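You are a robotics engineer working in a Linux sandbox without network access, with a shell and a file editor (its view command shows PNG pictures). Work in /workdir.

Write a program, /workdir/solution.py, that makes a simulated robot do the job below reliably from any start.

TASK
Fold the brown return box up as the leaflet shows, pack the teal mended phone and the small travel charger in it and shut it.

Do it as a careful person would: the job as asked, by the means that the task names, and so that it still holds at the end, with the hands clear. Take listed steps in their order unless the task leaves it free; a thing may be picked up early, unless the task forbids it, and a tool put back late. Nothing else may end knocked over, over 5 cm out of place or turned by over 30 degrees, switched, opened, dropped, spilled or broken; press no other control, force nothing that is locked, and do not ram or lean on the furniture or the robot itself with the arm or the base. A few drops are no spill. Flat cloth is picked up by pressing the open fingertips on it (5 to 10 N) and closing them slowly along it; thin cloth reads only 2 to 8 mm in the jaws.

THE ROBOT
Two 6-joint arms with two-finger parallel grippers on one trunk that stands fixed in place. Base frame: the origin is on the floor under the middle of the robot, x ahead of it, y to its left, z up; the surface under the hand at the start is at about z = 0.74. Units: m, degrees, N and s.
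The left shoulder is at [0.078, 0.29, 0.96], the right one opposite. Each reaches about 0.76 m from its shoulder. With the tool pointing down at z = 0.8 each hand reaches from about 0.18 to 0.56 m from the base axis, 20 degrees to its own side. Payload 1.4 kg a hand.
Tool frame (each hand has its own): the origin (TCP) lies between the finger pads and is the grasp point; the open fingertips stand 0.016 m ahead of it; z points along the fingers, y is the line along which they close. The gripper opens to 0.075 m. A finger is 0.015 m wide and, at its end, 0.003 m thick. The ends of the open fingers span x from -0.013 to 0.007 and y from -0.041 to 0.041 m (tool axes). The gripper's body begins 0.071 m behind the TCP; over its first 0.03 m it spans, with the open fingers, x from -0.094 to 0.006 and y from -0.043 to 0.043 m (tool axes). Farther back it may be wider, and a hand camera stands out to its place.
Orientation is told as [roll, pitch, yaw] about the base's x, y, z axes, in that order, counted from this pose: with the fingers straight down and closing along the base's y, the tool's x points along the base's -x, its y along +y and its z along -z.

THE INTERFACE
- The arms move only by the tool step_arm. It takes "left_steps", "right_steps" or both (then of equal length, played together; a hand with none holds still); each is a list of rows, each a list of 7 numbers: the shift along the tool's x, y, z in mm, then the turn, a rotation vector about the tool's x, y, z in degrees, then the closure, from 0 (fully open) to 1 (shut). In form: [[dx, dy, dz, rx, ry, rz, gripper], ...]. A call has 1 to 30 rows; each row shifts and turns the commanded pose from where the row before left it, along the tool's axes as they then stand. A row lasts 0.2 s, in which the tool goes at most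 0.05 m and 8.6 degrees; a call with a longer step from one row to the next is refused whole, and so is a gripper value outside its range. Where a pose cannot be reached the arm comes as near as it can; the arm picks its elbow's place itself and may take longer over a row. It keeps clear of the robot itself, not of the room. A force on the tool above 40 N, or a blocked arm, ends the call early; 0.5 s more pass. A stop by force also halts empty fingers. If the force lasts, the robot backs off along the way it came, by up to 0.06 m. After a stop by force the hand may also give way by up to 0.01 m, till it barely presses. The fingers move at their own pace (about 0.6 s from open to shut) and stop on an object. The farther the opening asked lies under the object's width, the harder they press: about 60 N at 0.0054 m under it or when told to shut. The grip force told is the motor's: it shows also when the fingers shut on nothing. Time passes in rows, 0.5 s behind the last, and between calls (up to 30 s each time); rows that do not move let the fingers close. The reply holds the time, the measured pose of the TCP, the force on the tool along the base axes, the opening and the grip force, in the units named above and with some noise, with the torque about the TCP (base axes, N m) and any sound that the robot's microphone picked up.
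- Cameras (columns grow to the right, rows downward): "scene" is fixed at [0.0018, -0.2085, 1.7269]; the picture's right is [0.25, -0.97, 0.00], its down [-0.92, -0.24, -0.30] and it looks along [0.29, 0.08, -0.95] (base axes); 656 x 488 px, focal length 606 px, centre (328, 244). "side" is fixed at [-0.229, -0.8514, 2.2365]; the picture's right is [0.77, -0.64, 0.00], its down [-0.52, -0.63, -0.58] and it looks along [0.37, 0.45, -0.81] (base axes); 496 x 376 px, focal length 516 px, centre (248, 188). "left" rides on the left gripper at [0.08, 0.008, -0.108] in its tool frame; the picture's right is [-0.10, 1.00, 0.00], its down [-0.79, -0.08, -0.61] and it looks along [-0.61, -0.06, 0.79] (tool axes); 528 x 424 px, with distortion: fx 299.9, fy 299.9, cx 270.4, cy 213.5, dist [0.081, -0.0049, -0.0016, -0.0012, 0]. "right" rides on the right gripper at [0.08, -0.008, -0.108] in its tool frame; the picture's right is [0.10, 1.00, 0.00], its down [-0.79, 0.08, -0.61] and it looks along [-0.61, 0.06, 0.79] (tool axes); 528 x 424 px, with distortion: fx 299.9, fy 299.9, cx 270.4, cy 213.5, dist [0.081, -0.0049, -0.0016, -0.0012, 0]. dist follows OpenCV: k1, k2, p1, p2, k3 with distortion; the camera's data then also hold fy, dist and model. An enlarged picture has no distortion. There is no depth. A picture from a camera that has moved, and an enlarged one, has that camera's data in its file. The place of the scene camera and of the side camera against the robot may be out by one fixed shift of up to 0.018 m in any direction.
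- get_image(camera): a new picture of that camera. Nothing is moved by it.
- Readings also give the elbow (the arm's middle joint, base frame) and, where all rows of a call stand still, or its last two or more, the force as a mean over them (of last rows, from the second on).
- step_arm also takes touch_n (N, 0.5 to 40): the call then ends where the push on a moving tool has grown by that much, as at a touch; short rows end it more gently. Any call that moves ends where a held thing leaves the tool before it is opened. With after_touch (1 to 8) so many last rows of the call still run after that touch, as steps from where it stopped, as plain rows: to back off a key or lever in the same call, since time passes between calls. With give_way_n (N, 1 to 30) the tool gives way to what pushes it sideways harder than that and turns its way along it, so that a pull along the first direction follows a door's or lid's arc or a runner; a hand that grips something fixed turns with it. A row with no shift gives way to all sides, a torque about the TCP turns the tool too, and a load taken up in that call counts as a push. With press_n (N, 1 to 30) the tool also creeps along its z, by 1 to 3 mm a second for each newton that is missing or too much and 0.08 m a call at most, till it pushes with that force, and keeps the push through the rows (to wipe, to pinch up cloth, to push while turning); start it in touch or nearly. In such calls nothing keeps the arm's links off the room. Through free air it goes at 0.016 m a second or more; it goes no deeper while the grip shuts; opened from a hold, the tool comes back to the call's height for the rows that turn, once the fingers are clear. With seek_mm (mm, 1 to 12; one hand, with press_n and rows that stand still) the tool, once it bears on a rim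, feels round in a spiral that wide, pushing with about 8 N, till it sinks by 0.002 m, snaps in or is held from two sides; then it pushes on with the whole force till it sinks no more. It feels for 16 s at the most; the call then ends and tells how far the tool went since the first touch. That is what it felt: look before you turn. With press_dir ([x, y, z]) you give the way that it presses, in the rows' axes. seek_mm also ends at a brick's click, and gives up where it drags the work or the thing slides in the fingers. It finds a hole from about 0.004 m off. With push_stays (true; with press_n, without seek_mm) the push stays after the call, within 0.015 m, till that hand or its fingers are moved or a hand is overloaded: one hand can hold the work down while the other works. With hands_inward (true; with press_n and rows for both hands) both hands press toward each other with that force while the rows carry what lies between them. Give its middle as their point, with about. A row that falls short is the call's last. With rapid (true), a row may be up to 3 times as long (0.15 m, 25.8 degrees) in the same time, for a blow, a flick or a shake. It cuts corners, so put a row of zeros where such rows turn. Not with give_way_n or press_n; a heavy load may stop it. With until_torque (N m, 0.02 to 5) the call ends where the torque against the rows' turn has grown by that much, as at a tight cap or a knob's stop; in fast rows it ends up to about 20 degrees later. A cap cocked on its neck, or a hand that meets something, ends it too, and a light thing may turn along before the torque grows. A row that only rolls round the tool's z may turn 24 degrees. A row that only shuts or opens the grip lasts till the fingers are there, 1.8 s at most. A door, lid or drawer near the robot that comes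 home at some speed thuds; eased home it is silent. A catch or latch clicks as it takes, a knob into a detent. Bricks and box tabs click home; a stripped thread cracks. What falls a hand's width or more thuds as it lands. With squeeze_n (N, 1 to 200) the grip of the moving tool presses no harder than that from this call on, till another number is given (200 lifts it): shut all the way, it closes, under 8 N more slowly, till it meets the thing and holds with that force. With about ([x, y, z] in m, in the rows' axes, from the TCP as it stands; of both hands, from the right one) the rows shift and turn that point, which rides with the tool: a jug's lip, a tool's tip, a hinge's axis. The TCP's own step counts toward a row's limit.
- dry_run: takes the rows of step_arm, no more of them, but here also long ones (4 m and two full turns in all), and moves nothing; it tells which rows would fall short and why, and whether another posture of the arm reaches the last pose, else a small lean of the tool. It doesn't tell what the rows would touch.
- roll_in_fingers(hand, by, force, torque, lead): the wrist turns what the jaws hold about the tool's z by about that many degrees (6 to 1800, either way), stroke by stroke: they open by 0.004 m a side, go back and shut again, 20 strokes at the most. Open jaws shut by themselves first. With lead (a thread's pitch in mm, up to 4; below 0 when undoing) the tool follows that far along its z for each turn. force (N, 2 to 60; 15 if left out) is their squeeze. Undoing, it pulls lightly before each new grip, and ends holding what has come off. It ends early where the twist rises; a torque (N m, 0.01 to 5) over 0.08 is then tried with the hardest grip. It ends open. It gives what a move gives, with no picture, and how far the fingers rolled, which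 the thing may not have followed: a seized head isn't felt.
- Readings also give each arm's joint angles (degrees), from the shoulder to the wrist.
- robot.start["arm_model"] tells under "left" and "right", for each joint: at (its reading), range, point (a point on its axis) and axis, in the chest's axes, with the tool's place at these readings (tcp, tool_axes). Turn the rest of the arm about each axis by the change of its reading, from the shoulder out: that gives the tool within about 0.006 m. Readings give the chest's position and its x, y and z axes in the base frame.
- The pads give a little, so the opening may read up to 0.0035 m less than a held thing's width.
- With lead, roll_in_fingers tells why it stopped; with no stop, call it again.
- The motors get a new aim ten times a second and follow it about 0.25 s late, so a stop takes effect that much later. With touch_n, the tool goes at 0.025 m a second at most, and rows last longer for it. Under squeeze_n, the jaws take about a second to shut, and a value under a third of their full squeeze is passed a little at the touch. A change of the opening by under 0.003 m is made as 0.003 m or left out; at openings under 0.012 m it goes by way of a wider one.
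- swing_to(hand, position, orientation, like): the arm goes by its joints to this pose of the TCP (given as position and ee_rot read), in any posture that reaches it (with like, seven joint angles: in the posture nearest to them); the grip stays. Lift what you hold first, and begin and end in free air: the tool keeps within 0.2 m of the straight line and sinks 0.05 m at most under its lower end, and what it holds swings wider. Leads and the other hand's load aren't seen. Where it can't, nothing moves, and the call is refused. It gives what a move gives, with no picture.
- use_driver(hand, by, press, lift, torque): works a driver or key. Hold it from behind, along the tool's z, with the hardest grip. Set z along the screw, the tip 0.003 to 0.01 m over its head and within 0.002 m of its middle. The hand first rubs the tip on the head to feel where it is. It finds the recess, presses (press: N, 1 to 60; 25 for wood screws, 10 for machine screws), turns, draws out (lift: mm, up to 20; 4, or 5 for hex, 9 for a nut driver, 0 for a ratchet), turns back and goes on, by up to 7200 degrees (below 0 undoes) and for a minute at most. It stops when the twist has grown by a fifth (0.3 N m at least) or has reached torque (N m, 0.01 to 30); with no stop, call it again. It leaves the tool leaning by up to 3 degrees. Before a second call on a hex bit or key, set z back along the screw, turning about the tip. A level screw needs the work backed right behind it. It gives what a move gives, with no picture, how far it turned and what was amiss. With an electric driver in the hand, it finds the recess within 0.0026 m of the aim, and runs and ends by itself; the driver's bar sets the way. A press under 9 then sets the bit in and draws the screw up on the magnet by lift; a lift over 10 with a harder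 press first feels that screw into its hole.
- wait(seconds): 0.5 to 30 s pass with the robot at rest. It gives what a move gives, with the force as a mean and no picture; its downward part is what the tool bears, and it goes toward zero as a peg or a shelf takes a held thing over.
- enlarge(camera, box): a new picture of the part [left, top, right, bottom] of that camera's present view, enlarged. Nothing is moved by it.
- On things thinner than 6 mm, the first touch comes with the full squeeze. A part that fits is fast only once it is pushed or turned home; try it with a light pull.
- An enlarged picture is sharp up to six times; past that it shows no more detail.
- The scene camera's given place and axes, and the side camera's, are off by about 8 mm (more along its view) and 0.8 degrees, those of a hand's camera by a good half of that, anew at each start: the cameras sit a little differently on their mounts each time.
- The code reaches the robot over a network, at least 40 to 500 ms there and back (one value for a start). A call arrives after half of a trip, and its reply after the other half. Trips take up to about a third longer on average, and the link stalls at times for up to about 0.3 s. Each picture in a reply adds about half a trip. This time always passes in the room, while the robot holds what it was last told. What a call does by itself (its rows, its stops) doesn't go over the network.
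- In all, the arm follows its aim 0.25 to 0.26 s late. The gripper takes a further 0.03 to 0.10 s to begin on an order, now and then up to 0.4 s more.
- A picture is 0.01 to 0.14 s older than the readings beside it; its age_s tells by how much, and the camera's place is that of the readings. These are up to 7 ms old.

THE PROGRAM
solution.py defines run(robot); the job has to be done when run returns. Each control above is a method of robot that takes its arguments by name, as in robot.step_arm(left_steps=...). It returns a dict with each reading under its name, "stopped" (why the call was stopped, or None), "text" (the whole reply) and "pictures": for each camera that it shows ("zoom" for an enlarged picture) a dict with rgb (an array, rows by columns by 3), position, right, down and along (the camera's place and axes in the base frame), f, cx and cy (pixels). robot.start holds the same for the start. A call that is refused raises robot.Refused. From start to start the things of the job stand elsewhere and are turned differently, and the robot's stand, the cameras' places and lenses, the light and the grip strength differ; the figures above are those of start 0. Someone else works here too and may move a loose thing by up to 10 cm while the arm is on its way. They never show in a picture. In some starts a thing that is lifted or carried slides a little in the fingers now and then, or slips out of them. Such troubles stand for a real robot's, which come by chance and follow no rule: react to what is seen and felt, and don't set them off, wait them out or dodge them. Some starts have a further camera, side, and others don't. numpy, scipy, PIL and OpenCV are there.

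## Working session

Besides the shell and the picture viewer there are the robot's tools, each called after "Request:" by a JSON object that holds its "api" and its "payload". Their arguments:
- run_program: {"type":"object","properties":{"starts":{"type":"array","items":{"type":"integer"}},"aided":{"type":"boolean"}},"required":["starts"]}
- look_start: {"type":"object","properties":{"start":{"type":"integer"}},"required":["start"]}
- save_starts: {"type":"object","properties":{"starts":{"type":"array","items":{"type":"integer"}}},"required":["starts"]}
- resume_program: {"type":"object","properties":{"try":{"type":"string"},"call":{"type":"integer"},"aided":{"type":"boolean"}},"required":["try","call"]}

Start 0 reads:
time_s: 0.0
left_position: [0.3026, 0.1396, 0.9574]
left_ee_rot: [-0.6, 0.3, -0.2]
left_wrist_force: [-0.1, 0.2, -0.3]
left_torque: [0.02, -0.01, -0.03]
left_width: 0.0749
left_grasp_force: 0.0
left_joint angles: [28.9, 12.5, 0.0, 95.9, 71.6, 89.3, 28.7]
left_elbow: [0.1269, 0.263, 1.2182]
right_position: [0.2578, -0.4678, 0.9553]
right_ee_rot: [-0.2, 0.7, -0.7]
right_wrist_force: [-0.2, -0.1, 0.3]
right_torque: [-0.02, -0.01, 0.03]
right_width: 0.0749
right_grasp_force: 0.1
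right_joint angles: [-34.5, 5.6, 0.0, 104.4, 70.4, 90.6, -33.9]
right_elbow: [0.098, -0.326, 1.2228]
chest position: [-0.0, -0.0, 0.9601]
chest axes: [[1.0, 0.0, 0.0], [0.0, 1.0, 0.0], [0.0, 0.0, 1.0]]
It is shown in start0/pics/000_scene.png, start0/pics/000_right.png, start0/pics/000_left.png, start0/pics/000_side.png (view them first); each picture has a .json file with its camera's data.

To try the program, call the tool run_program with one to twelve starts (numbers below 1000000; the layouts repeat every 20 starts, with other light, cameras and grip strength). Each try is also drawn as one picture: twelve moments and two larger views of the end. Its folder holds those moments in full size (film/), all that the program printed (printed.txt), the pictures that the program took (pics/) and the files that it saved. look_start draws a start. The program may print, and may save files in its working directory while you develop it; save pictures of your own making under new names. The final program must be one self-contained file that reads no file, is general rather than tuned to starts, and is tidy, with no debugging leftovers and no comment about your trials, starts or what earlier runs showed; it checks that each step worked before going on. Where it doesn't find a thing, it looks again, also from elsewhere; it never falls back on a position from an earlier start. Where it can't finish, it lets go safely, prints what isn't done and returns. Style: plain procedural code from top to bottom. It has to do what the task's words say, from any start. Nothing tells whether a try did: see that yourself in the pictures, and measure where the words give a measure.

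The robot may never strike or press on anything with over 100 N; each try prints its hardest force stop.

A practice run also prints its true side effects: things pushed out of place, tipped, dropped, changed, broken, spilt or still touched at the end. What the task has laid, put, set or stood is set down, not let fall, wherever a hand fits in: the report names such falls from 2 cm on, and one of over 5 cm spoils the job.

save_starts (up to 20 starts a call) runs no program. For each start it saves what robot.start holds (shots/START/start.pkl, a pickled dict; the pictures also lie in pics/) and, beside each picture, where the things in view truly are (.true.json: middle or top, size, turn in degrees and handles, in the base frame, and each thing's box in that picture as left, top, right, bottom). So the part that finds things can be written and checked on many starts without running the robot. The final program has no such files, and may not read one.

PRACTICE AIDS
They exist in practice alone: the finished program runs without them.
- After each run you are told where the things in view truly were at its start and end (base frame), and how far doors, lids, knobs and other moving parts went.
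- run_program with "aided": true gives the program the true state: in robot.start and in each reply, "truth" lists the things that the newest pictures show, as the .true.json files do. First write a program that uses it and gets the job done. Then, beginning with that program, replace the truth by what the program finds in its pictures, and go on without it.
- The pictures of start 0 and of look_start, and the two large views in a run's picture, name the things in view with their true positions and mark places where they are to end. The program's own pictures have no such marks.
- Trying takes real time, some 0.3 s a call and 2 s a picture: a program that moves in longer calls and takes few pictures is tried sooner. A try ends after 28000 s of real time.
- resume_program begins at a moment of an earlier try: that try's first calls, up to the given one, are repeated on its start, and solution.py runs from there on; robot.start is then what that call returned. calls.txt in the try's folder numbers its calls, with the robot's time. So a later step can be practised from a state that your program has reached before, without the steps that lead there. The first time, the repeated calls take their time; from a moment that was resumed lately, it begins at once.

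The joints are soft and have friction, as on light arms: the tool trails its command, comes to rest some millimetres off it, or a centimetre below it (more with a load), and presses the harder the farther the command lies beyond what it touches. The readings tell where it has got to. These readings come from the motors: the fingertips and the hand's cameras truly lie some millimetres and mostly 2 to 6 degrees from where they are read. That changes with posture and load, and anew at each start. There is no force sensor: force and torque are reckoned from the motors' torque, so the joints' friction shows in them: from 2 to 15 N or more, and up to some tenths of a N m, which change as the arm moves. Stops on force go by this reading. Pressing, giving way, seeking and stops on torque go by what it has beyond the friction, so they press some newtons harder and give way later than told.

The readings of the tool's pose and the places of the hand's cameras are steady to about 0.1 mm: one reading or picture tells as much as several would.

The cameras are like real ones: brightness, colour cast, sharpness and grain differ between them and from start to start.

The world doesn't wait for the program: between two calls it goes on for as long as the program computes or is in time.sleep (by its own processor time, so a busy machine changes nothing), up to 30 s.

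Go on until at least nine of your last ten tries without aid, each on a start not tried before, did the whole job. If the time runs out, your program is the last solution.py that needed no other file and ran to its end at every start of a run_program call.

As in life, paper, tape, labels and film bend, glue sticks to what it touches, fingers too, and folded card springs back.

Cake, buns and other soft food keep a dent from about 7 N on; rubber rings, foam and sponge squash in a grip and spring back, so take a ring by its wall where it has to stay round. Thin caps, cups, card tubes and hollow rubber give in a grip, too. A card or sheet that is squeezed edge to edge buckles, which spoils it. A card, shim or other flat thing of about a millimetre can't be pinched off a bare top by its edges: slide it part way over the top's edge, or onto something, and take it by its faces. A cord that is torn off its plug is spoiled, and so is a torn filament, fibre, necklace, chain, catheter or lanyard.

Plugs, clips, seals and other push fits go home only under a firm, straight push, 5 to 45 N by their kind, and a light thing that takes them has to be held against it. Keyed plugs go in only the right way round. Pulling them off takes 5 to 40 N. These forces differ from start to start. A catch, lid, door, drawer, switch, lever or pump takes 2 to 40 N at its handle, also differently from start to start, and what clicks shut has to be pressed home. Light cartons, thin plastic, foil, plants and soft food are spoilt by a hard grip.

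```bash
cd /workdir; ls -laR . | head -50; cat start0/pics/*.json; nproc; free -g; python3 -c "import cv2, scipy, numpy; print(cv2.__version__, scipy.__version__, numpy.__version__)"; python3 --version
```

```text
.:
total 16
drwxr-xr-x  4 agent agent 4096 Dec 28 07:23 .
drwxr-xr-x 22 root  root  4096 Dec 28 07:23 ..
drwxr-xr-x  2 agent agent 4096 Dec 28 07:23 pics
drwxr-xr-x  3 agent agent 4096 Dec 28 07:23 start0

./pics:
total 8
drwxr-xr-x 2 agent agent 4096 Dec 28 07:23 .
drwxr-xr-x 4 agent agent 4096 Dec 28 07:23 ..

./start0:
total 12
drwxr-xr-x 3 agent agent 4096 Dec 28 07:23 .
drwxr-xr-x 4 agent agent 4096 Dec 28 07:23 ..
drwxr-xr-x 2 agent agent 4096 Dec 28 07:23 pics

./start0/pics:
total 1352
drwxr-xr-x 2 agent agent   4096 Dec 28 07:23 .
drwxr-xr-x 3 agent agent   4096 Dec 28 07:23 ..
-rw-r--r-- 1 agent agent    276 Jan  1  1970 000_left.json
-rw-r--r-- 1 agent agent 295901 Jan  1  1970 000_left.png
-rw-r--r-- 1 agent agent    279 Jan  1  1970 000_right.json
-rw-r--r-- 1 agent agent 270871 Jan  1  1970 000_right.png
-rw-r--r-- 1 agent agent    199 Jan  1  1970 000_scene.json
-rw-r--r-- 1 agent agent 529824 Jan  1  1970 000_scene.png
-rw-r--r-- 1 agent agent    198 Jan  1  1970 000_side.json
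-rw-r--r-- 1 agent agent 252420 Jan  1  1970 000_side.png
{"position": [0.2234, 0.149, 1.0651], "right": [0.1004, 0.9949, -0.0102], "down": [0.7906, -0.0735, 0.6079], "along": [0.604, -0.0691, -0.794], "f": 299.9, "cx": 270.4, "cy": 213.5, "fy": 299.9, "dist": [0.081, -0.0049, -0.0016, -0.0012, 0], "model": "radial", "age_s": 0.052}{"position": [0.1791, -0.4752, 1.0637], "right": [-0.0864, 0.9963, -0.0018], "down": [0.7952, 0.0701, 0.6022], "along": [0.6002, 0.0506, -0.7983], "f": 299.9, "cx": 270.4, "cy": 213.5, "fy": 299.9, "dist": [0.081, -0.0049, -0.0016, -0.0012, 0], "model": "radial", "age_s": 0.051}{"position": [0.0018, -0.2085, 1.7269], "right": [0.2531, -0.9674, 0.0], "down": [-0.9222, -0.2413, -0.3022], "along": [0.2923, 0.0765, -0.9533], "f": 606.3, "cx": 328.0, "cy": 244.0, "age_s": 0.064}{"position": [-0.229, -0.8514, 2.2365], "right": [0.7691, -0.6391, 0.0], "down": [-0.5196, -0.6253, -0.5822], "along": [0.3721, 0.4478, -0.813], "f": 516.5, "cx": 248.0, "cy": 188.0, "age_s": 0.066}2
               total        used        free      shared  buff/cache   available
Mem:               3           0           3           0           0           3
Swap:              0           0           0
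4.12.0 1.16.1 2.3.5
Python 3.13.15
```

View /workdir/start0/pics/000_scene.png

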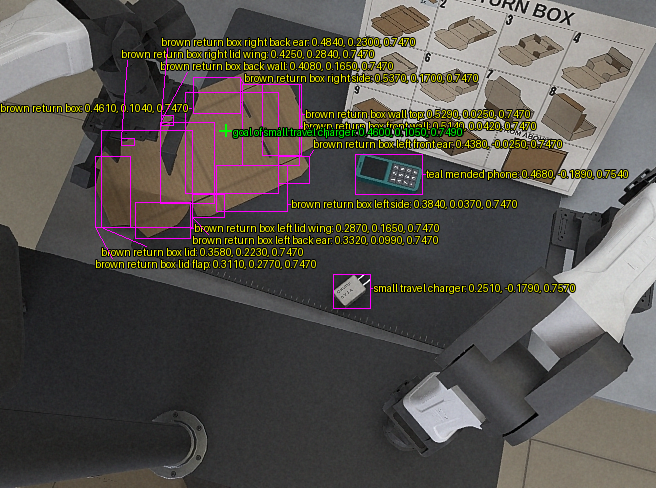

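View /workdir/start0/pics/000_right.png

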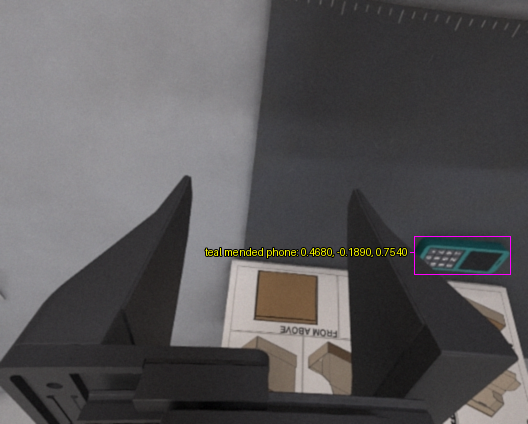

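View /workdir/start0/pics/000_left.png

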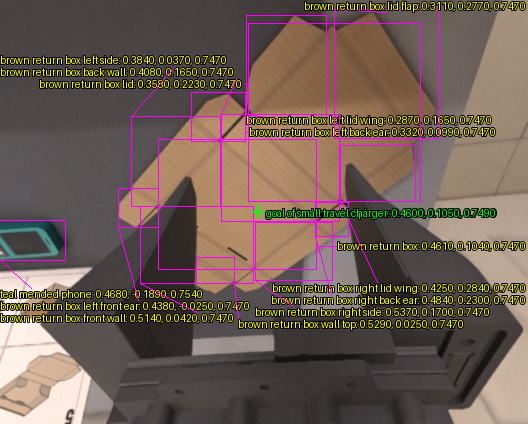

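View /workdir/start0/pics/000_side.png

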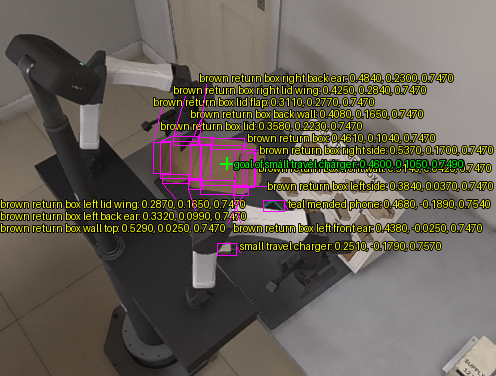

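Request:
{"api": "save_starts", "payload": {"starts": [0,1,2,3,4,5,6,7,8,9,10,11,12,13,14,15,16,17,18,19]}}

```text
shots/0: start.pkl, pics/000_scene.true.json, pics/000_right.true.json, pics/000_left.true.json, pics/000_side.true.json
shots/1: start.pkl, pics/000_scene.true.json, pics/000_right.true.json, pics/000_left.true.json, pics/000_side.true.json
shots/2: start.pkl, pics/000_scene.true.json, pics/000_right.true.json, pics/000_left.true.json, pics/000_side.true.json
shots/3: start.pkl, pics/000_scene.true.json, pics/000_right.true.json, pics/000_left.true.json, pics/000_side.true.json
shots/4: start.pkl, pics/000_scene.true.json, pics/000_right.true.json, pics/000_left.true.json, pics/000_side.true.json
shots/5: start.pkl, pics/000_scene.true.json, pics/000_right.true.json, pics/000_left.true.json, pics/000_side.true.json
shots/6: start.pkl, pics/000_scene.true.json, pics/000_right.true.json, pics/000_left.true.json, pics/000_side.true.json
shots/7: start.pkl, pics/000_scene.true.json, pics/000_right.true.json, pics/000_left.true.json, pics/000_side.true.json
shots/8: start.pkl, pics/000_scene.true.json, pics/000_right.true.json, pics/000_left.true.json, pics/000_side.true.json
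shots/9: start.pkl, pics/000_scene.true.json, pics/000_right.true.json, pics/000_left.true.json, pics/000_side.true.json
shots/10: start.pkl, pics/000_scene.true.json, pics/000_right.true.json, pics/000_left.true.json, pics/000_side.true.json
shots/11: start.pkl, pics/000_scene.true.json, pics/000_right.true.json, pics/000_left.true.json, pics/000_side.true.json
shots/12: start.pkl, pics/000_scene.true.json, pics/000_right.true.json, pics/000_left.true.json, pics/000_side.true.json
shots/13: start.pkl, pics/000_scene.true.json, pics/000_right.true.json, pics/000_left.true.json, pics/000_side.true.json
shots/14: start.pkl, pics/000_scene.true.json, pics/000_right.true.json, pics/000_left.true.json, pics/000_side.true.json
shots/15: start.pkl, pics/000_scene.true.json, pics/000_right.true.json, pics/000_left.true.json, pics/000_side.true.json
shots/16: start.pkl, pics/000_scene.true.json, pics/000_right.true.json, pics/000_left.true.json, pics/000_side.true.json
shots/17: start.pkl, pics/000_scene.true.json, pics/000_right.true.json, pics/000_left.true.json, pics/000_side.true.json
shots/18: start.pkl, pics/000_scene.true.json, pics/000_right.true.json, pics/000_left.true.json, pics/000_side.true.json
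shots/19: start.pkl, pics/000_scene.true.json, pics/000_right.true.json, pics/000_left.true.json, pics/000_side.true.json
```

```bash
cd /workdir; ls shots/0 shots/0/pics; cat shots/0/pics/000_scene.true.json; python3 -c "
import pickle
s=pickle.load(open('shots/0/start.pkl','rb'))
for k,v in s.items():
    if k=='pictures':
        for c,p in v.items(): print(c,{a:(b if a!='rgb' else b.shape) for a,b in p.items()})
    else: print(k,':',v)
"
```

```text
shots/0:
pics
start.pkl

shots/0/pics:
000_left.json
000_left.png
000_left.true.json
000_right.json
000_right.png
000_right.true.json
000_scene.json
000_scene.png
000_scene.true.json
000_side.json
000_side.png
000_side.true.json
{"time_s": 0.0, "things": [{"name": "brown return box", "centre": [0.461, 0.104, 0.747], "size": [0.163, 0.123, 0.003], "yaw": 41.0, "tilt": 0, "foot_top_z": [0.746, 0.749], "box": [185, 92, 278, 193]}, {"name": "teal mended phone", "centre": [0.468, -0.189, 0.754], "size": [0.112, 0.046, 0.017], "yaw": 89.0, "tilt": 0, "foot_top_z": [0.746, 0.763], "box": [355, 154, 422, 194]}, {"name": "brown return box inside", "top": [0.46, 0.105, 0.749], "size": [0.136, 0.086], "yaw": 41.0}, {"name": "small travel charger", "centre": [0.251, -0.179, 0.757], "size": [0.062, 0.032, 0.023], "yaw": -36.0, "tilt": 0, "foot_top_z": [0.746, 0.769], "box": [333, 274, 370, 308]}, {"name": "brown return box left lid wing", "centre": [0.287, 0.165, 0.747], "handles": [[0.275, 0.166, 0.747]], "moves": "turns", "axis": [-0.65, 0.76, 0.0], "pivot": [0.3, 0.172, 0.747], "now": 0.0, "shut_open": [90.0, 0.0], "box": [135, 202, 190, 238]}, {"name": "brown return box left back ear", "centre": [0.332, 0.099, 0.747], "handles": [[0.327, 0.116, 0.747]], "moves": "turns", "axis": [0.76, 0.65, 0.0], "pivot": [0.346, 0.081, 0.747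], "now": 0.0, "shut_open": [90.0, 0.0], "box": [192, 194, 224, 217]}, {"name": "brown return box lid", "centre": [0.358, 0.223, 0.747], "moves": "turns", "axis": [0.76, 0.65, 0.0], "pivot": [0.395, 0.18, 0.747], "now": -0.0, "shut_open": [90.0, 0.0], "box": [101, 130, 192, 227]}, {"name": "brown return box back wall", "centre": [0.408, 0.165, 0.747], "moves": "turns", "axis": [0.76, 0.65, 0.0], "pivot": [0.42, 0.15, 0.747], "now": -0.0, "shut_open": [90.0, 0.0], "box": [160, 122, 214, 203]}, {"name": "brown return box lid flap", "centre": [0.311, 0.277, 0.747], "handles": [[0.306, 0.283, 0.747]], "moves": "turns", "axis": [0.76, 0.65, 0.0], "pivot": [0.321, 0.265, 0.747], "now": -0.0, "shut_open": [90.0, 0.0], "box": [95, 156, 130, 227]}, {"name": "brown return box left side", "centre": [0.384, 0.037, 0.747], "moves": "turns", "axis": [-0.65, 0.76, 0.0], "pivot": [0.399, 0.05, 0.747], "now": -0.0, "shut_open": [90.0, 0.0], "box": [216, 165, 287, 211]}, {"name": "brown return box right lid wing", "centre": [0.425, 0.284, 0.747], "handles": [[0.426, 0.296, 0.747]], "moves": "turns", "axis": [0.65, -0.76, 0.0], "pivot": [0.416, 0.273, 0.747], "now": 0.0, "shut_open": [90.0, 0.0], "box": [121, 138, 134, 145]}, {"name": "brown return box right back ear", "centre": [0.484, 0.23, 0.747], "handles": [[0.471, 0.24, 0.747]], "moves": "turns", "axis": [0.76, 0.65, 0.0], "pivot": [0.5, 0.214, 0.747], "now": 0.0, "shut_open": [90.0, 0.0], "box": [161, 115, 173, 125]}, {"name": "brown return box left front ear", "centre": [0.438, -0.025, 0.747], "handles": [[0.456, -0.033, 0.747]], "moves": "turns", "axis": [-0.76, -0.65, 0.0], "pivot": [0.422, -0.007, 0.747], "now": -0.0, "shut_open": [90.0, 0.0], "box": [278, 156, 309, 183]}, {"name": "brown return box right side", "centre": [0.537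, 0.17, 0.747], "moves": "turns", "axis": [0.65, -0.76, 0.0], "pivot": [0.522, 0.157, 0.747], "now": 0.0, "shut_open": [90.0, 0.0], "box": [193, 77, 240, 113]}, {"name": "brown return box front wall", "centre": [0.514, 0.042, 0.747], "moves": "turns", "axis": [-0.76, -0.65, 0.0], "pivot": [0.501, 0.057, 0.747], "now": -0.0, "shut_open": [90.0, 0.0], "box": [242, 84, 299, 165]}, {"name": "brown return box wall top", "centre": [0.529, 0.025, 0.747], "moves": "turns", "axis": [-0.76, -0.65, 0.0], "pivot": [0.526, 0.027, 0.747], "now": 0.0, "shut_open": [90.0, 0.0], "box": [262, 84, 301, 155]}]}stopped : None
text : time_s: 0.0
left_position: [0.3026, 0.1396, 0.9574]
left_ee_rot: [-0.6, 0.3, -0.2]
left_wrist_force: [-0.1, 0.2, -0.3]
left_torque: [0.02, -0.01, -0.03]
left_width: 0.0749
left_grasp_force: 0.0
left_joint angles: [28.9, 12.5, 0.0, 95.9, 71.6, 89.3, 28.7]
left_elbow: [0.1269, 0.263, 1.2182]
right_position: [0.2578, -0.4678, 0.9553]
right_ee_rot: [-0.2, 0.7, -0.7]
right_wrist_force: [-0.2, -0.1, 0.3]
right_torque: [-0.02, -0.01, 0.03]
right_width: 0.0749
right_grasp_force: 0.1
right_joint angles: [-34.5, 5.6, 0.0, 104.4, 70.4, 90.6, -33.9]
right_elbow: [0.098, -0.326, 1.2228]
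chest position: [-0.0, -0.0, 0.9601]
chest axes: [[1.0, 0.0, 0.0], [0.0, 1.0, 0.0], [0.0, 0.0, 1.0]]
time_s : 0.0
left_position : [0.3026, 0.1396, 0.9574]
left_ee_rot : [-0.6, 0.3, -0.2]
left_wrist_force : [-0.1, 0.2, -0.3]
left_torque : [0.02, -0.01, -0.03]
left_width : 0.0749
left_grasp_force : 0.0
left_joint angles : [28.9, 12.5, 0.0, 95.9, 71.6, 89.3, 28.7]
left_elbow : [0.1269, 0.263, 1.2182]
right_position : [0.2578, -0.4678, 0.9553]
right_ee_rot : [-0.2, 0.7, -0.7]
right_wrist_force : [-0.2, -0.1, 0.3]
right_torque : [-0.02, -0.01, 0.03]
right_width : 0.0749
right_grasp_force : 0.1
right_joint angles : [-34.5, 5.6, 0.0, 104.4, 70.4, 90.6, -33.9]
right_elbow : [0.098, -0.326, 1.2228]
chest position : [-0.0, -0.0, 0.9601]
chest axes : [[1.0, 0.0, 0.0], [0.0, 1.0, 0.0], [0.0, 0.0, 1.0]]
scene {'position': array([ 0.0018, -0.2085,  1.7269]), 'right': array([ 0.2531, -0.9674,  0.    ]), 'down': array([-0.9222, -0.2413, -0.3022]), 'along': array([ 0.2923,  0.0765, -0.9533]), 'f': 606.3, 'cx': 328.0, 'cy': 244.0, 'age_s': 0.064, 'rgb': (488, 656, 3)}
right {'position': array([ 0.1791, -0.4752,  1.0637]), 'right': array([-0.0864,  0.9963, -0.0018]), 'down': array([0.7952, 0.0701, 0.6022]), 'along': array([ 0.6002,  0.0506, -0.7983]), 'f': 299.9, 'cx': 270.4, 'cy': 213.5, 'fy': 299.9, 'dist': array([ 0.081 , -0.0049, -0.0016, -0.0012,  0.    ]), 'model': 'radial', 'age_s': 0.051, 'rgb': (424, 528, 3)}
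left {'position': array([0.2234, 0.149 , 1.0651]), 'right': array([ 0.1004,  0.9949, -0.0102]), 'down': array([ 0.7906, -0.0735,  0.6079]), 'along': array([ 0.604 , -0.0691, -0.794 ]), 'f': 299.9, 'cx': 270.4, 'cy': 213.5, 'fy': 299.9, 'dist': array([ 0.081 , -0.0049, -0.0016, -0.0012,  0.    ]), 'model': 'radial', 'age_s': 0.052, 'rgb': (424, 528, 3)}
side {'position': array([-0.229 , -0.8514,  2.2365]), 'right': array([ 0.7691, -0.6391,  0.    ]), 'down': array([-0.5196, -0.6253, -0.5822]), 'along': array([ 0.3721,  0.4478, -0.813 ]), 'f': 516.5, 'cx': 248.0, 'cy': 188.0, 'age_s': 0.066, 'rgb': (376, 496, 3)}
arm_model : {'left': {'at': [28.88, 12.45, 0.0, 95.91, 71.64, 89.31, 28.69], 'range': [[-148.0, 173.0], [-88.0, 118.0], [0.0, 0.0], [2.0, 175.0], [-88.0, 88.0], [2.0, 178.0], [-118.0, 118.0]], 'point': [[0.06, 0.3, -0.0409], [0.0775, 0.2903, 0.0], [0.0775, 0.2903, 0.0], [0.1274, 0.2628, 0.2578], [0.3475, 0.1414, 0.2376], [0.3821, 0.1224, 0.1636], [0.3473, 0.1411, 0.1283]], 'axis': [[0.0, 0.0, -1.0], [0.4829, 0.8757, 0.0], [0.0, 0.0, 0.0], [0.4829, 0.8757, 0.0], [0.4829, 0.8757, 0.0], [0.8757, -0.4829, 0.0], [0.0058, 0.0106, 0.9999]], 'slides': [False, False, False, False, False, False, False], 'tcp': [0.3026, 0.1398, -0.0025], 'tool_axes': [[-1.0, 0.0033, 0.0058], [0.0032, 0.9999, -0.0106], [-0.0058, -0.0106, -0.9999]]}, 'right': {'at': [-34.54, 5.62, 0.0, 104.42, 70.41, 90.56, -33.88], 'range': [[-148.0, 173.0], [-88.0, 118.0], [0.0, 0.0], [2.0, 175.0], [-88.0, 88.0], [2.0, 178.0], [-118.0, 118.0]], 'point': [[0.06, -0.3, -0.0409], [0.0765, -0.3113, 0.0], [0.0765, -0.3113, 0.0], [0.0978, -0.326, 0.2627], [0.3043, -0.4681, 0.2352], [0.3364, -0.4902, 0.1609], [0.3034, -0.4679, 0.1259]], 'axis': [[0.0, 0.0, 1.0], [0.5669, 0.8238, 0.0], [0.0, 0.0, 0.0], [0.5669, 0.8238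, 0.0], [0.5669, 0.8238, 0.0], [-0.8237, 0.5669, 0.0078], [-0.012, -0.0037, -0.9999]], 'slides': [False, False, False, False, False, False, False], 'tcp': [0.2578, -0.4679, -0.0046], 'tool_axes': [[-0.9999, 0.0114, 0.012], [0.0113, 0.9999, -0.0038], [-0.012, -0.0037, -0.9999]]}}
```

```bash
cd /workdir; mkdir -p w; python3 -c "
import cv2, numpy as np
for g in range(0,20,4):
    ims=[cv2.imread(f'shots/{i}/pics/000_scene.png') for i in range(g,g+4)]
    ims=[cv2.resize(i,(656,488)) for i in ims]
    for k,i in enumerate(ims): cv2.putText(i,str(g+k),(10,470),0,1,(0,255,255),2)
    cv2.imwrite(f'w/sc{g}.png',np.vstack([np.hstack(ims[:2]),np.hstack(ims[2:])]))
"
```

```text
(no output)
```

View /workdir/w/sc0.png

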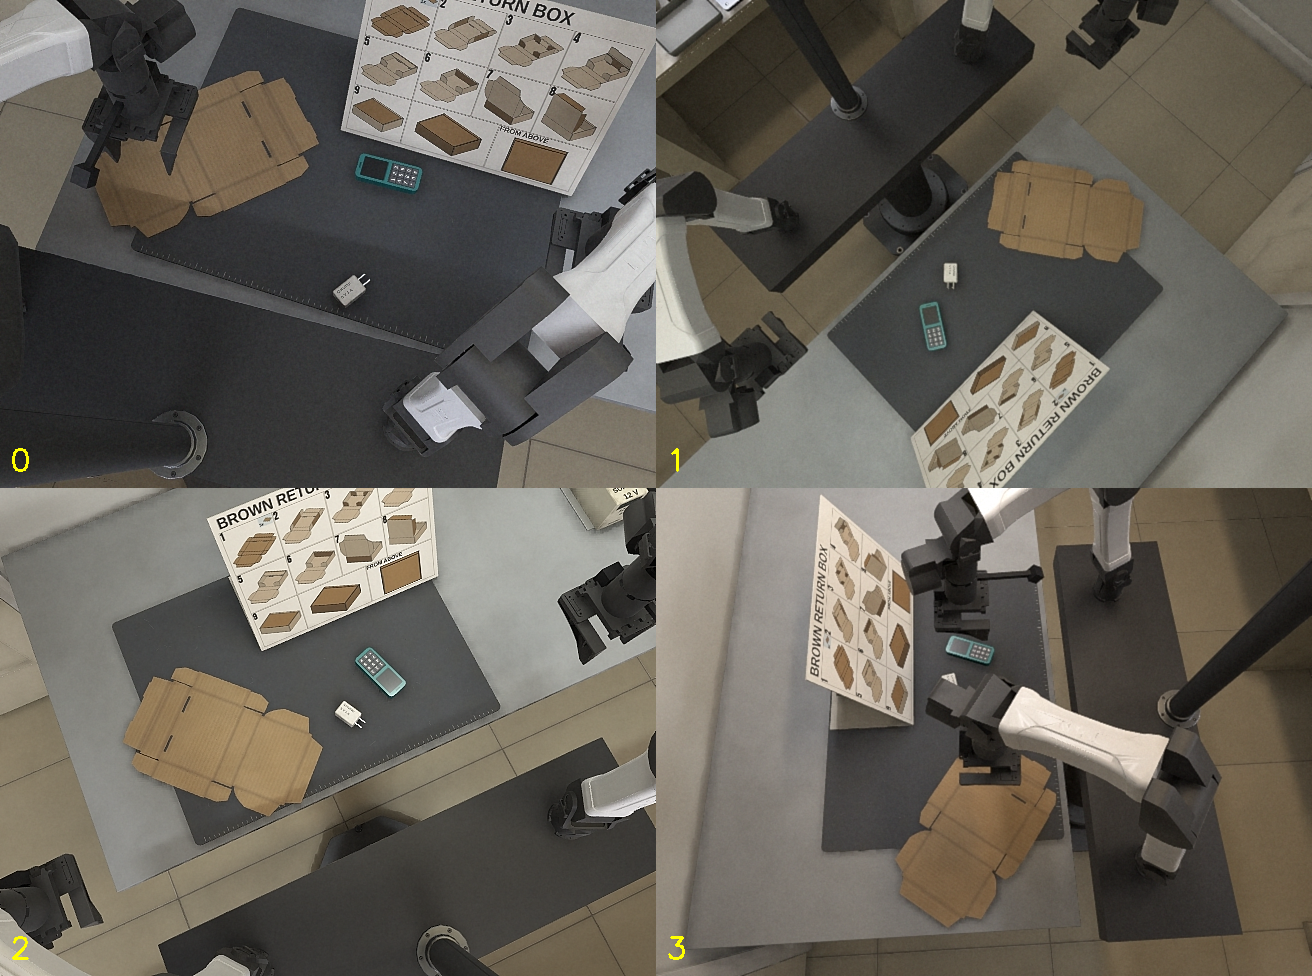

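View /workdir/w/sc4.png

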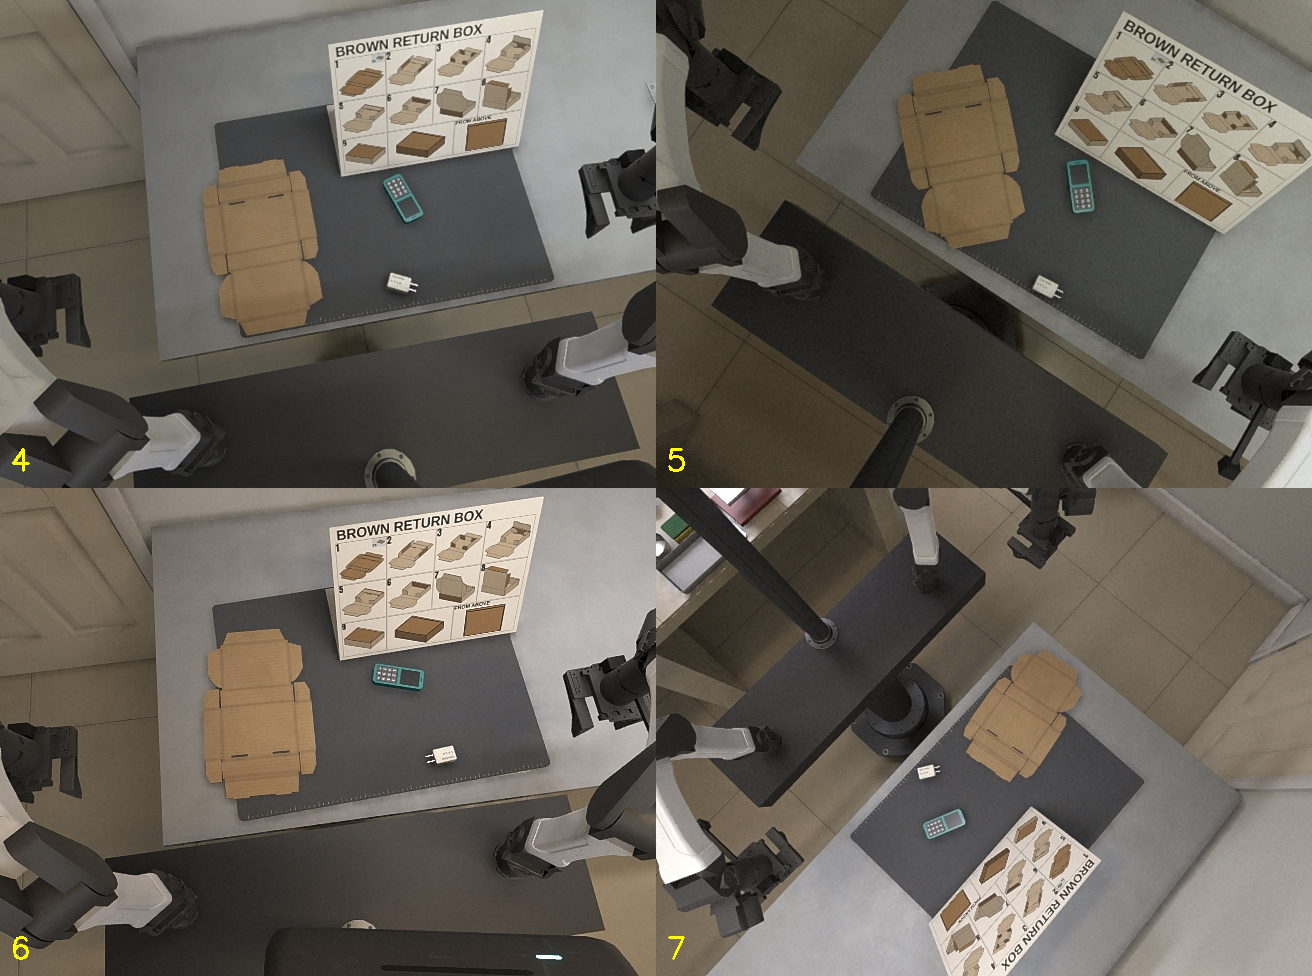

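```bash
cd /workdir; python3 -c "
import json,pickle
for i in range(20):
    T={}
    for c in ['scene','left','right','side']:
        try:
            for t in json.load(open(f'shots/{i}/pics/000_{c}.true.json'))['things']: T[t['name']]=t
        except Exception as e: print('no',c)
    s=pickle.load(open(f'shots/{i}/start.pkl','rb'))
    f=lambda n:(T[n]['centre'],T[n]['size'],T[n]['yaw']) if n in T else None
    print(i,f('brown return box'),T['brown return box lid']['centre'][:2] if 'brown return box lid' in T else None,f('teal mended phone'),f('small travel charger'),[n for n in T if not n.startswith(('brown','teal','small tr'))])
    print('     ',s['left_position'],s['right_position'],s['pictures']['scene']['position'],s['pictures']['scene']['rgb'].shape,s['pictures']['left']['rgb'].shape,s['pictures']['left']['f'],s['chest position'])
"
```

```text
0 ([0.461, 0.104, 0.747], [0.163, 0.123, 0.003], 41.0) [0.358, 0.223] ([0.468, -0.189, 0.754], [0.112, 0.046, 0.017], 89.0) ([0.251, -0.179, 0.757], [0.062, 0.032, 0.023], -36.0) []
      [0.3026, 0.1396, 0.9574] [0.2578, -0.4678, 0.9553] [ 0.0018 -0.2085  1.7269] (488, 656, 3) (424, 528, 3) 299.9 [-0.0, -0.0, 0.9601]
1 ([0.468, 0.18, 0.747], [0.163, 0.123, 0.003], -55.0) [0.596, 0.27] ([0.472, -0.236, 0.754], [0.112, 0.046, 0.017], 148.0) ([0.416, -0.12, 0.757], [0.062, 0.032, 0.023], -45.0) []
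      [0.2614, 0.4633, 0.9551] [0.2647, -0.4632, 0.9799] [ 0.5336 -0.1247  1.8231] (488, 656, 3) (424, 528, 3) 299.9 [-0.0001, -0.0001, 0.9599]
2 ([0.51, 0.247, 0.747], [0.163, 0.123, 0.003], 135.0) None ([0.472, -0.142, 0.754], [0.112, 0.046, 0.017], -161.0) ([0.411, -0.047, 0.757], [0.062, 0.032, 0.023], -152.0) []
      [0.234, 0.4921, 0.9992] [0.2866, -0.4297, 1.0106] [0.1733 0.0954 1.8122] (488, 656, 3) (424, 528, 3) 299.9 [0.0, -0.0002, 0.9599]
3 ([0.36, 0.168, 0.747], [0.163, 0.123, 0.003], -36.0) None ([0.382, -0.218, 0.754], [0.112, 0.046, 0.017], -21.0) ([0.431, -0.121, 0.757], [0.062, 0.032, 0.023], 101.0) ['black work board', 'leaflet']
      [0.3114, 0.1127, 0.9582] [0.351, -0.1776, 0.9577] [0.3667 0.3277 1.745 ] (488, 656, 3) (424, 528, 3) 299.9 [0.0, -0.0002, 0.96]
4 ([0.497, 0.166, 0.747], [0.163, 0.123, 0.003], 90.0) [0.339, 0.166] ([0.49, -0.159, 0.754], [0.112, 0.046, 0.017], -164.0) ([0.297, -0.114, 0.757], [0.062, 0.032, 0.023], -117.0) []
      [0.246, 0.4819, 0.9977] [0.2755, -0.4398, 0.9977] [0.078  0.0718 1.7898] (488, 656, 3) (424, 528, 3) 299.9 [-0.0002, 0.0, 0.96]
5 ([0.481, 0.249, 0.747], [0.163, 0.123, 0.003], 134.0) None ([0.525, -0.035, 0.754], [0.112, 0.046, 0.017], 40.0) ([0.305, -0.094, 0.757], [0.062, 0.032, 0.023], -83.0) []
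      [0.2117, 0.5096, 1.0202] [0.2972, -0.404, 0.9544] [0.2278 0.0286 1.8158] (488, 656, 3) (424, 528, 3) 299.9 [0.0, 0.0, 0.96]
6 ([0.405, 0.143, 0.747], [0.163, 0.123, 0.003], -92.0) None ([0.484, -0.181, 0.754], [0.112, 0.046, 0.017], -107.0) ([0.29, -0.237, 0.757], [0.062, 0.032, 0.023], 96.0) []
      [0.2642, 0.4641, 0.9773] [0.2615, -0.4613, 0.9564] [0.0684 0.0379 1.7832] (488, 656, 3) (424, 528, 3) 299.9 [0.0001, 0.0003, 0.96]
7 ([0.507, 0.18, 0.747], [0.163, 0.123, 0.003], 7.0) [0.488, 0.336] ([0.541, -0.162, 0.754], [0.112, 0.046, 0.017], 64.0) ([0.411, -0.083, 0.757], [0.062, 0.032, 0.023], 56.0) []
      [0.2413, 0.4849, 0.9966] [0.2807, -0.4397, 0.9549] [ 0.5553 -0.0315  1.8425] (488, 656, 3) (424, 528, 3) 299.9 [-0.0, -0.0001, 0.96]
8 ([0.536, 0.14, 0.747], [0.163, 0.123, 0.003], 144.0) None ([0.603, -0.223, 0.754], [0.112, 0.046, 0.017], 87.0) ([0.392, -0.221, 0.757], [0.062, 0.032, 0.023], -114.0) []
      [0.2732, 0.4464, 0.9562] [0.2508, -0.4793, 1.0204] [ 0.4624 -0.1205  1.8415] (488, 656, 3) (424, 528, 3) 299.9 [0.0, -0.0, 0.96]
9 ([0.395, 0.147, 0.747], [0.163, 0.123, 0.003], -123.0) None ([0.455, -0.27, 0.754], [0.112, 0.046, 0.017], 83.0) ([0.359, -0.231, 0.757], [0.062, 0.032, 0.023], 32.0) []
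      [0.2684, 0.4552, 1.0139] [0.2566, -0.4682, 1.0002] [ 0.0913 -0.02    1.7927] (488, 656, 3) (424, 528, 3) 299.9 [0.0001, -0.0, 0.96]
10 ([0.372, 0.291, 0.747], [0.163, 0.123, 0.003], -90.0) [0.529, 0.291] ([0.463, -0.084, 0.754], [0.112, 0.046, 0.017], -86.0) ([0.351, -0.008, 0.757], [0.062, 0.032, 0.023], 76.0) ['black work board']
      [0.2888, 0.2684, 0.9571] [0.2693, 0.0177, 0.9818] [0.4745 0.3006 2.0788] (488, 656, 3) (424, 528, 3) 299.9 [0.0001, -0.0, 0.9601]
11 ([0.503, 0.169, 0.747], [0.163, 0.123, 0.003], -93.0) [0.66, 0.16] ([0.51, -0.158, 0.754], [0.112, 0.046, 0.017], 116.0) ([0.405, -0.106, 0.757], [0.062, 0.032, 0.023], 83.0) []
      [0.3425, 0.1982, 0.9567] [0.2663, -0.4548, 0.9771] [ 0.2326 -0.3086  1.7278] (488, 656, 3) (424, 528, 3) 299.9 [0.0, -0.0001, 0.9598]
12 ([0.494, 0.263, 0.747], [0.163, 0.123, 0.003], -73.0) None ([0.45, -0.063, 0.754], [0.112, 0.046, 0.017], -55.0) ([0.311, -0.119, 0.757], [0.062, 0.032, 0.023], -175.0) []
      [0.2573, 0.5848, 0.9587] [0.2952, -0.4042, 0.9542] [0.0961 0.2092 1.8078] (488, 656, 3) (424, 528, 3) 299.9 [0.0001, -0.0001, 0.9601]
13 ([0.463, 0.085, 0.747], [0.163, 0.123, 0.003], 119.0) [0.326, 0.008] ([0.235, -0.242, 0.754], [0.112, 0.046, 0.017], -90.0) ([0.317, -0.254, 0.757], [0.062, 0.032, 0.023], -95.0) ['black work board', 'leaflet']
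      [0.2816, 0.4386, 0.9553] [0.3274, -0.2189, 0.9574] [-0.0164 -0.0756  1.7947] (488, 656, 3) (424, 528, 3) 299.9 [-0.0001, -0.0001, 0.96]
14 ([0.516, 0.102, 0.747], [0.163, 0.123, 0.003], 113.0) [0.371, 0.042] ([0.485, -0.292, 0.754], [0.112, 0.046, 0.017], -117.0) ([0.33, -0.169, 0.757], [0.062, 0.032, 0.023], 27.0) []
      [0.2836, 0.4336, 0.9561] [0.2392, -0.4919, 0.956] [ 0.1255 -0.0705  1.801 ] (488, 656, 3) (424, 528, 3) 299.9 [-0.0001, -0.0, 0.9601]
15 ([0.448, 0.102, 0.747], [0.163, 0.123, 0.003], -93.0) None ([0.437, -0.17, 0.754], [0.112, 0.046, 0.017], 100.0) ([0.356, -0.198, 0.757], [0.062, 0.032, 0.023], -155.0) ['black work board', 'leaflet']
      [0.2663, 0.4577, 0.9543] [0.3444, -0.1905, 0.9579] [0.3061 0.402  2.1113] (488, 656, 3) (424, 528, 3) 299.9 [-0.0002, -0.0001, 0.9599]
16 ([0.427, 0.083, 0.747], [0.163, 0.123, 0.003], -48.0) [0.544, 0.187] ([0.303, -0.234, 0.754], [0.112, 0.046, 0.017], 26.0) ([0.311, -0.324, 0.757], [0.062, 0.032, 0.023], 176.0) ['black work board', 'leaflet']
      [0.2879, 0.429, 1.0079] [0.3657, -0.2856, 0.9577] [-0.0965 -0.0863  2.128 ] (488, 656, 3) (424, 528, 3) 299.9 [0.0, 0.0001, 0.9599]
17 ([0.465, 0.187, 0.747], [0.163, 0.123, 0.003], -169.0) [0.495, 0.032] ([0.519, -0.172, 0.754], [0.112, 0.046, 0.017], 147.0) ([0.391, -0.178, 0.757], [0.062, 0.032, 0.023], 164.0) []
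      [0.3513, 0.1779, 0.9585] [0.2623, -0.4594, 0.9557] [ 0.5163 -0.099   1.7729] (488, 656, 3) (424, 528, 3) 299.9 [0.0, -0.0001, 0.9601]
18 ([0.426, 0.084, 0.747], [0.163, 0.123, 0.003], -26.0) [0.494, 0.226] ([0.462, -0.308, 0.754], [0.112, 0.046, 0.017], -12.0) ([0.44, -0.213, 0.757], [0.062, 0.032, 0.023], -26.0) ['black work board']
      [0.2814, 0.4379, 1.0073] [0.3365, -0.2036, 0.9579] [-0.0248  0.1445  2.1331] (488, 656, 3) (424, 528, 3) 299.9 [-0.0, 0.0, 0.9599]
19 ([0.487, 0.169, 0.747], [0.163, 0.123, 0.003], -20.0) [0.54, 0.317] ([0.529, -0.157, 0.754], [0.112, 0.046, 0.017], 62.0) ([0.493, -0.052, 0.757], [0.062, 0.032, 0.023], 148.0) []
      [0.3461, 0.1869, 0.9578] [0.2737, -0.4509, 1.0061] [ 0.722  -0.1798  1.7627] (488, 656, 3) (424, 528, 3) 299.9 [0.0, -0.0001, 0.9601]
```

```bash
cd /workdir; cat > solution.py <<'EOF'
import numpy as np, cv2, pickle
def sv(n,r):
    for c,p in r['pictures'].items():
        cv2.imwrite(f'{n}_{c}.png',p['rgb'][:,:,::-1])
    pickle.dump(r,open(n+'.pkl','wb'))
    print(n,r['text'][:300], {c:p['rgb'].shape for c,p in r['pictures'].items()})
def run(robot):
    print([a for a in dir(robot) if not a.startswith('_')])
    sv('a',robot.enlarge(camera='scene',box=[320,0,560,180]))
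    for i,(x,y) in enumerate([(335,50),(410,40),(470,25),(335,100),(410,90),(460,80)]):
        sv(f'l{i}',robot.enlarge(camera='scene',box=[x,y,x+108,y+80]))
    sv('b',robot.enlarge(camera='scene',box=[140,150,400,345]))
    sv('b1',robot.enlarge(camera='scene',box=[195,150,330,250]))
    sv('b2',robot.enlarge(camera='scene',box=[195,240,335,345]))
    r=robot.step_arm(left_steps=[[0,0,0,0,0,0,0]]*3)
    print(r)
    r=robot.dry_run(left_steps=[[0,0,500,0,0,0,0],[500,0,0,0,0,0,0]])
    print(r)
EOF
```

```text
(no output)
```

Request:
{"api": "run_program", "payload": {"starts": [4], "aided": true}}

```text
start 4: the program ran to its end; ended at 3 s after 12 calls; force stops 0; side effects: none; picture: runs/002_start4/film.png
truly, at the start (base frame, m): brown return box middle [0.497, 0.166, 0.747], turned 90.0 degrees; teal mended phone middle [0.49, -0.159, 0.754], turned -164.0 degrees; brown return box inside top [0.495, 0.166, 0.749], turned 90.0 degrees; small travel charger middle [0.297, -0.114, 0.757], turned -117.0 degrees; brown return box right lid wing middle [0.336, 0.257, 0.747], turned to 0.0 degrees (shut 90.0, open 0.0); brown return box right back ear middle [0.416, 0.267, 0.747], turned to 0.0 degrees (shut 90.0, open 0.0); brown return box lid flap middle [0.268, 0.165, 0.747], turned to 0.0 degrees (shut 90.0, open 0.0); brown return box right side middle [0.496, 0.267, 0.747], turned to -0.0 degrees (shut 90.0, open 0.0); brown return box lid middle [0.339, 0.166, 0.747], turned to 0.0 degrees (shut 90.0, open 0.0); brown return box back wall middle [0.415, 0.166, 0.747], turned to 0.0 degrees (shut 90.0, open 0.0)
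truly, at the end (base frame, m): brown return box middle [0.497, 0.166, 0.747], turned 90.0 degrees; teal mended phone middle [0.49, -0.159, 0.754], turned -164.0 degrees; brown return box inside top [0.495, 0.166, 0.749], turned 90.0 degrees; small travel charger middle [0.297, -0.114, 0.757], turned -117.0 degrees; brown return box right lid wing middle [0.336, 0.257, 0.747], turned to 0.0 degrees (shut 90.0, open 0.0); brown return box right back ear middle [0.416, 0.267, 0.747], turned to 0.0 degrees (shut 90.0, open 0.0); brown return box lid flap middle [0.268, 0.165, 0.747], turned to 0.0 degrees (shut 90.0, open 0.0); brown return box right side middle [0.496, 0.267, 0.747], turned to -0.0 degrees (shut 90.0, open 0.0); brown return box lid middle [0.339, 0.166, 0.747], turned to 0.0 degrees (shut 90.0, open 0.0); brown return box back wall middle [0.415, 0.166, 0.747], turned to 0.0 degrees (shut 90.0, open 0.0)
truly, parts that move: brown return box right lid wing turns from 90 (shut) to 0 (open) degrees: 0 at the start, 0 to 0 on the way, 0 at the end; brown return box right back ear turns from 90 (shut) to 0 (open) degrees: 0 at the start, 0 to 0 on the way, 0 at the end; brown return box lid flap turns from 90 (shut) to 0 (open) degrees: 0 at the start, 0 to 0 on the way, 0 at the end; brown return box right side turns from 90 (shut) to 0 (open) degrees: -0 at the start, -0 to -0 on the way, -0 at the end; brown return box lid turns from 90 (shut) to 0 (open) degrees: 0 at the start, 0 to 0 on the way, 0 at the end; brown return box back wall turns from 90 (shut) to 0 (open) degrees: 0 at the start, 0 to 0 on the way, 0 at the end
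'moves': 'turns', 'axis': [0.0, 1.0, 0.0], 'pivot': [0.396, 0.166, 0.747], 'now': 0.0, 'shut_open': [90.0, 0.0]}, {'name': 'brown return box back wall', 'centre': [0.415, 0.166, 0.747], 'moves': 'turns', 'axis': [0.0, 1.0, 0.0], 'pivot': [0.435, 0.166, 0.747], 'now': 0.0, 'shut_open': [90.0, 0.0]}], 'pictures': {}}
{'stopped': None, 'text': 'left hand would fall short: row 2 (row 2: joint 6 at its end (1 is at the shoulder); short by 0.173 m and 0.0 degrees; no clear posture reaches the last pose from here)', 'left hand would fall short': 'row 2 (row 2: joint 6 at its end (1 is at the shoulder); short by 0.173 m and 0.0 degrees; no clear posture reaches the last pose from here)', 'truth': [{'name': 'brown return box', 'centre': [0.497, 0.166, 0.747], 'size': [0.163, 0.123, 0.003], 'yaw': 90.0, 'tilt': 0, 'foot_top_z': [0.746, 0.749]}, {'name': 'teal mended phone', 'centre': [0.49, -0.159, 0.754], 'size': [0.112, 0.046, 0.017], 'yaw': -164.0, 'tilt': 0, 'foot_top_z': [0.746, 0.763]}, {'name': 'brown return box inside', 'top': [0.495, 0.166, 0.749], 'size': [0.136, 0.086], 'yaw': 90.0}, {'name': 'small travel charger', 'centre': [0.297, -0.114, 0.757], 'size': [0.062, 0.032, 0.023], 'yaw': -117.0, 'tilt': 0, 'foot_top_z': [0.746, 0.769]}, {'name': 'brown return box right lid wing', 'centre': [0.336, 0.257, 0.747], 'handles': [[0.328, 0.266, 0.747]], 'moves': 'turns', 'axis': [1.0, 0.0, 0.0], 'pivot': [0.339, 0.243, 0.747], 'now': 0.0, 'shut_open': [90.0, 0.0]}, {'name': 'brown return box right back ear', 'centre': [0.416, 0.267, 0.747], 'handles': [[0.4, 0.263, 0.747]], 'moves': 'turns', 'axis': [0.0, 1.0, 0.0], 'pivot': [0.438, 0.268, 0.747], 'now': 0.0, 'shut_open': [90.0, 0.0]}, {'name': 'brown return box lid flap', 'centre': [0.268, 0.165, 0.747], 'handles': [[0.26, 0.165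, 0.747]], 'moves': 'turns', 'axis': [0.0, 1.0, 0.0], 'pivot': [0.283, 0.165, 0.747], 'now': 0.0, 'shut_open': [90.0, 0.0]}, {'name': 'brown return box right side', 'centre': [0.496, 0.267, 0.747], 'moves': 'turns', 'axis': [1.0, 0.0, 0.0], 'pivot': [0.496, 0.248, 0.747], 'now': -0.0, 'shut_open': [90.0, 0.0]}, {'name': 'brown return box lid', 'centre': [0.339, 0.166, 0.747], 'moves': 'turns', 'axis': [0.0, 1.0, 0.0], 'pivot': [0.396, 0.166, 0.747], 'now': 0.0, 'shut_open': [90.0, 0.0]}, {'name': 'brown return box back wall', 'centre': [0.415, 0.166, 0.747], 'moves': 'turns', 'axis': [0.0, 1.0, 0.0], 'pivot': [0.435, 0.166, 0.747], 'now': 0.0, 'shut_open': [90.0, 0.0]}], 'pictures': {}}
```

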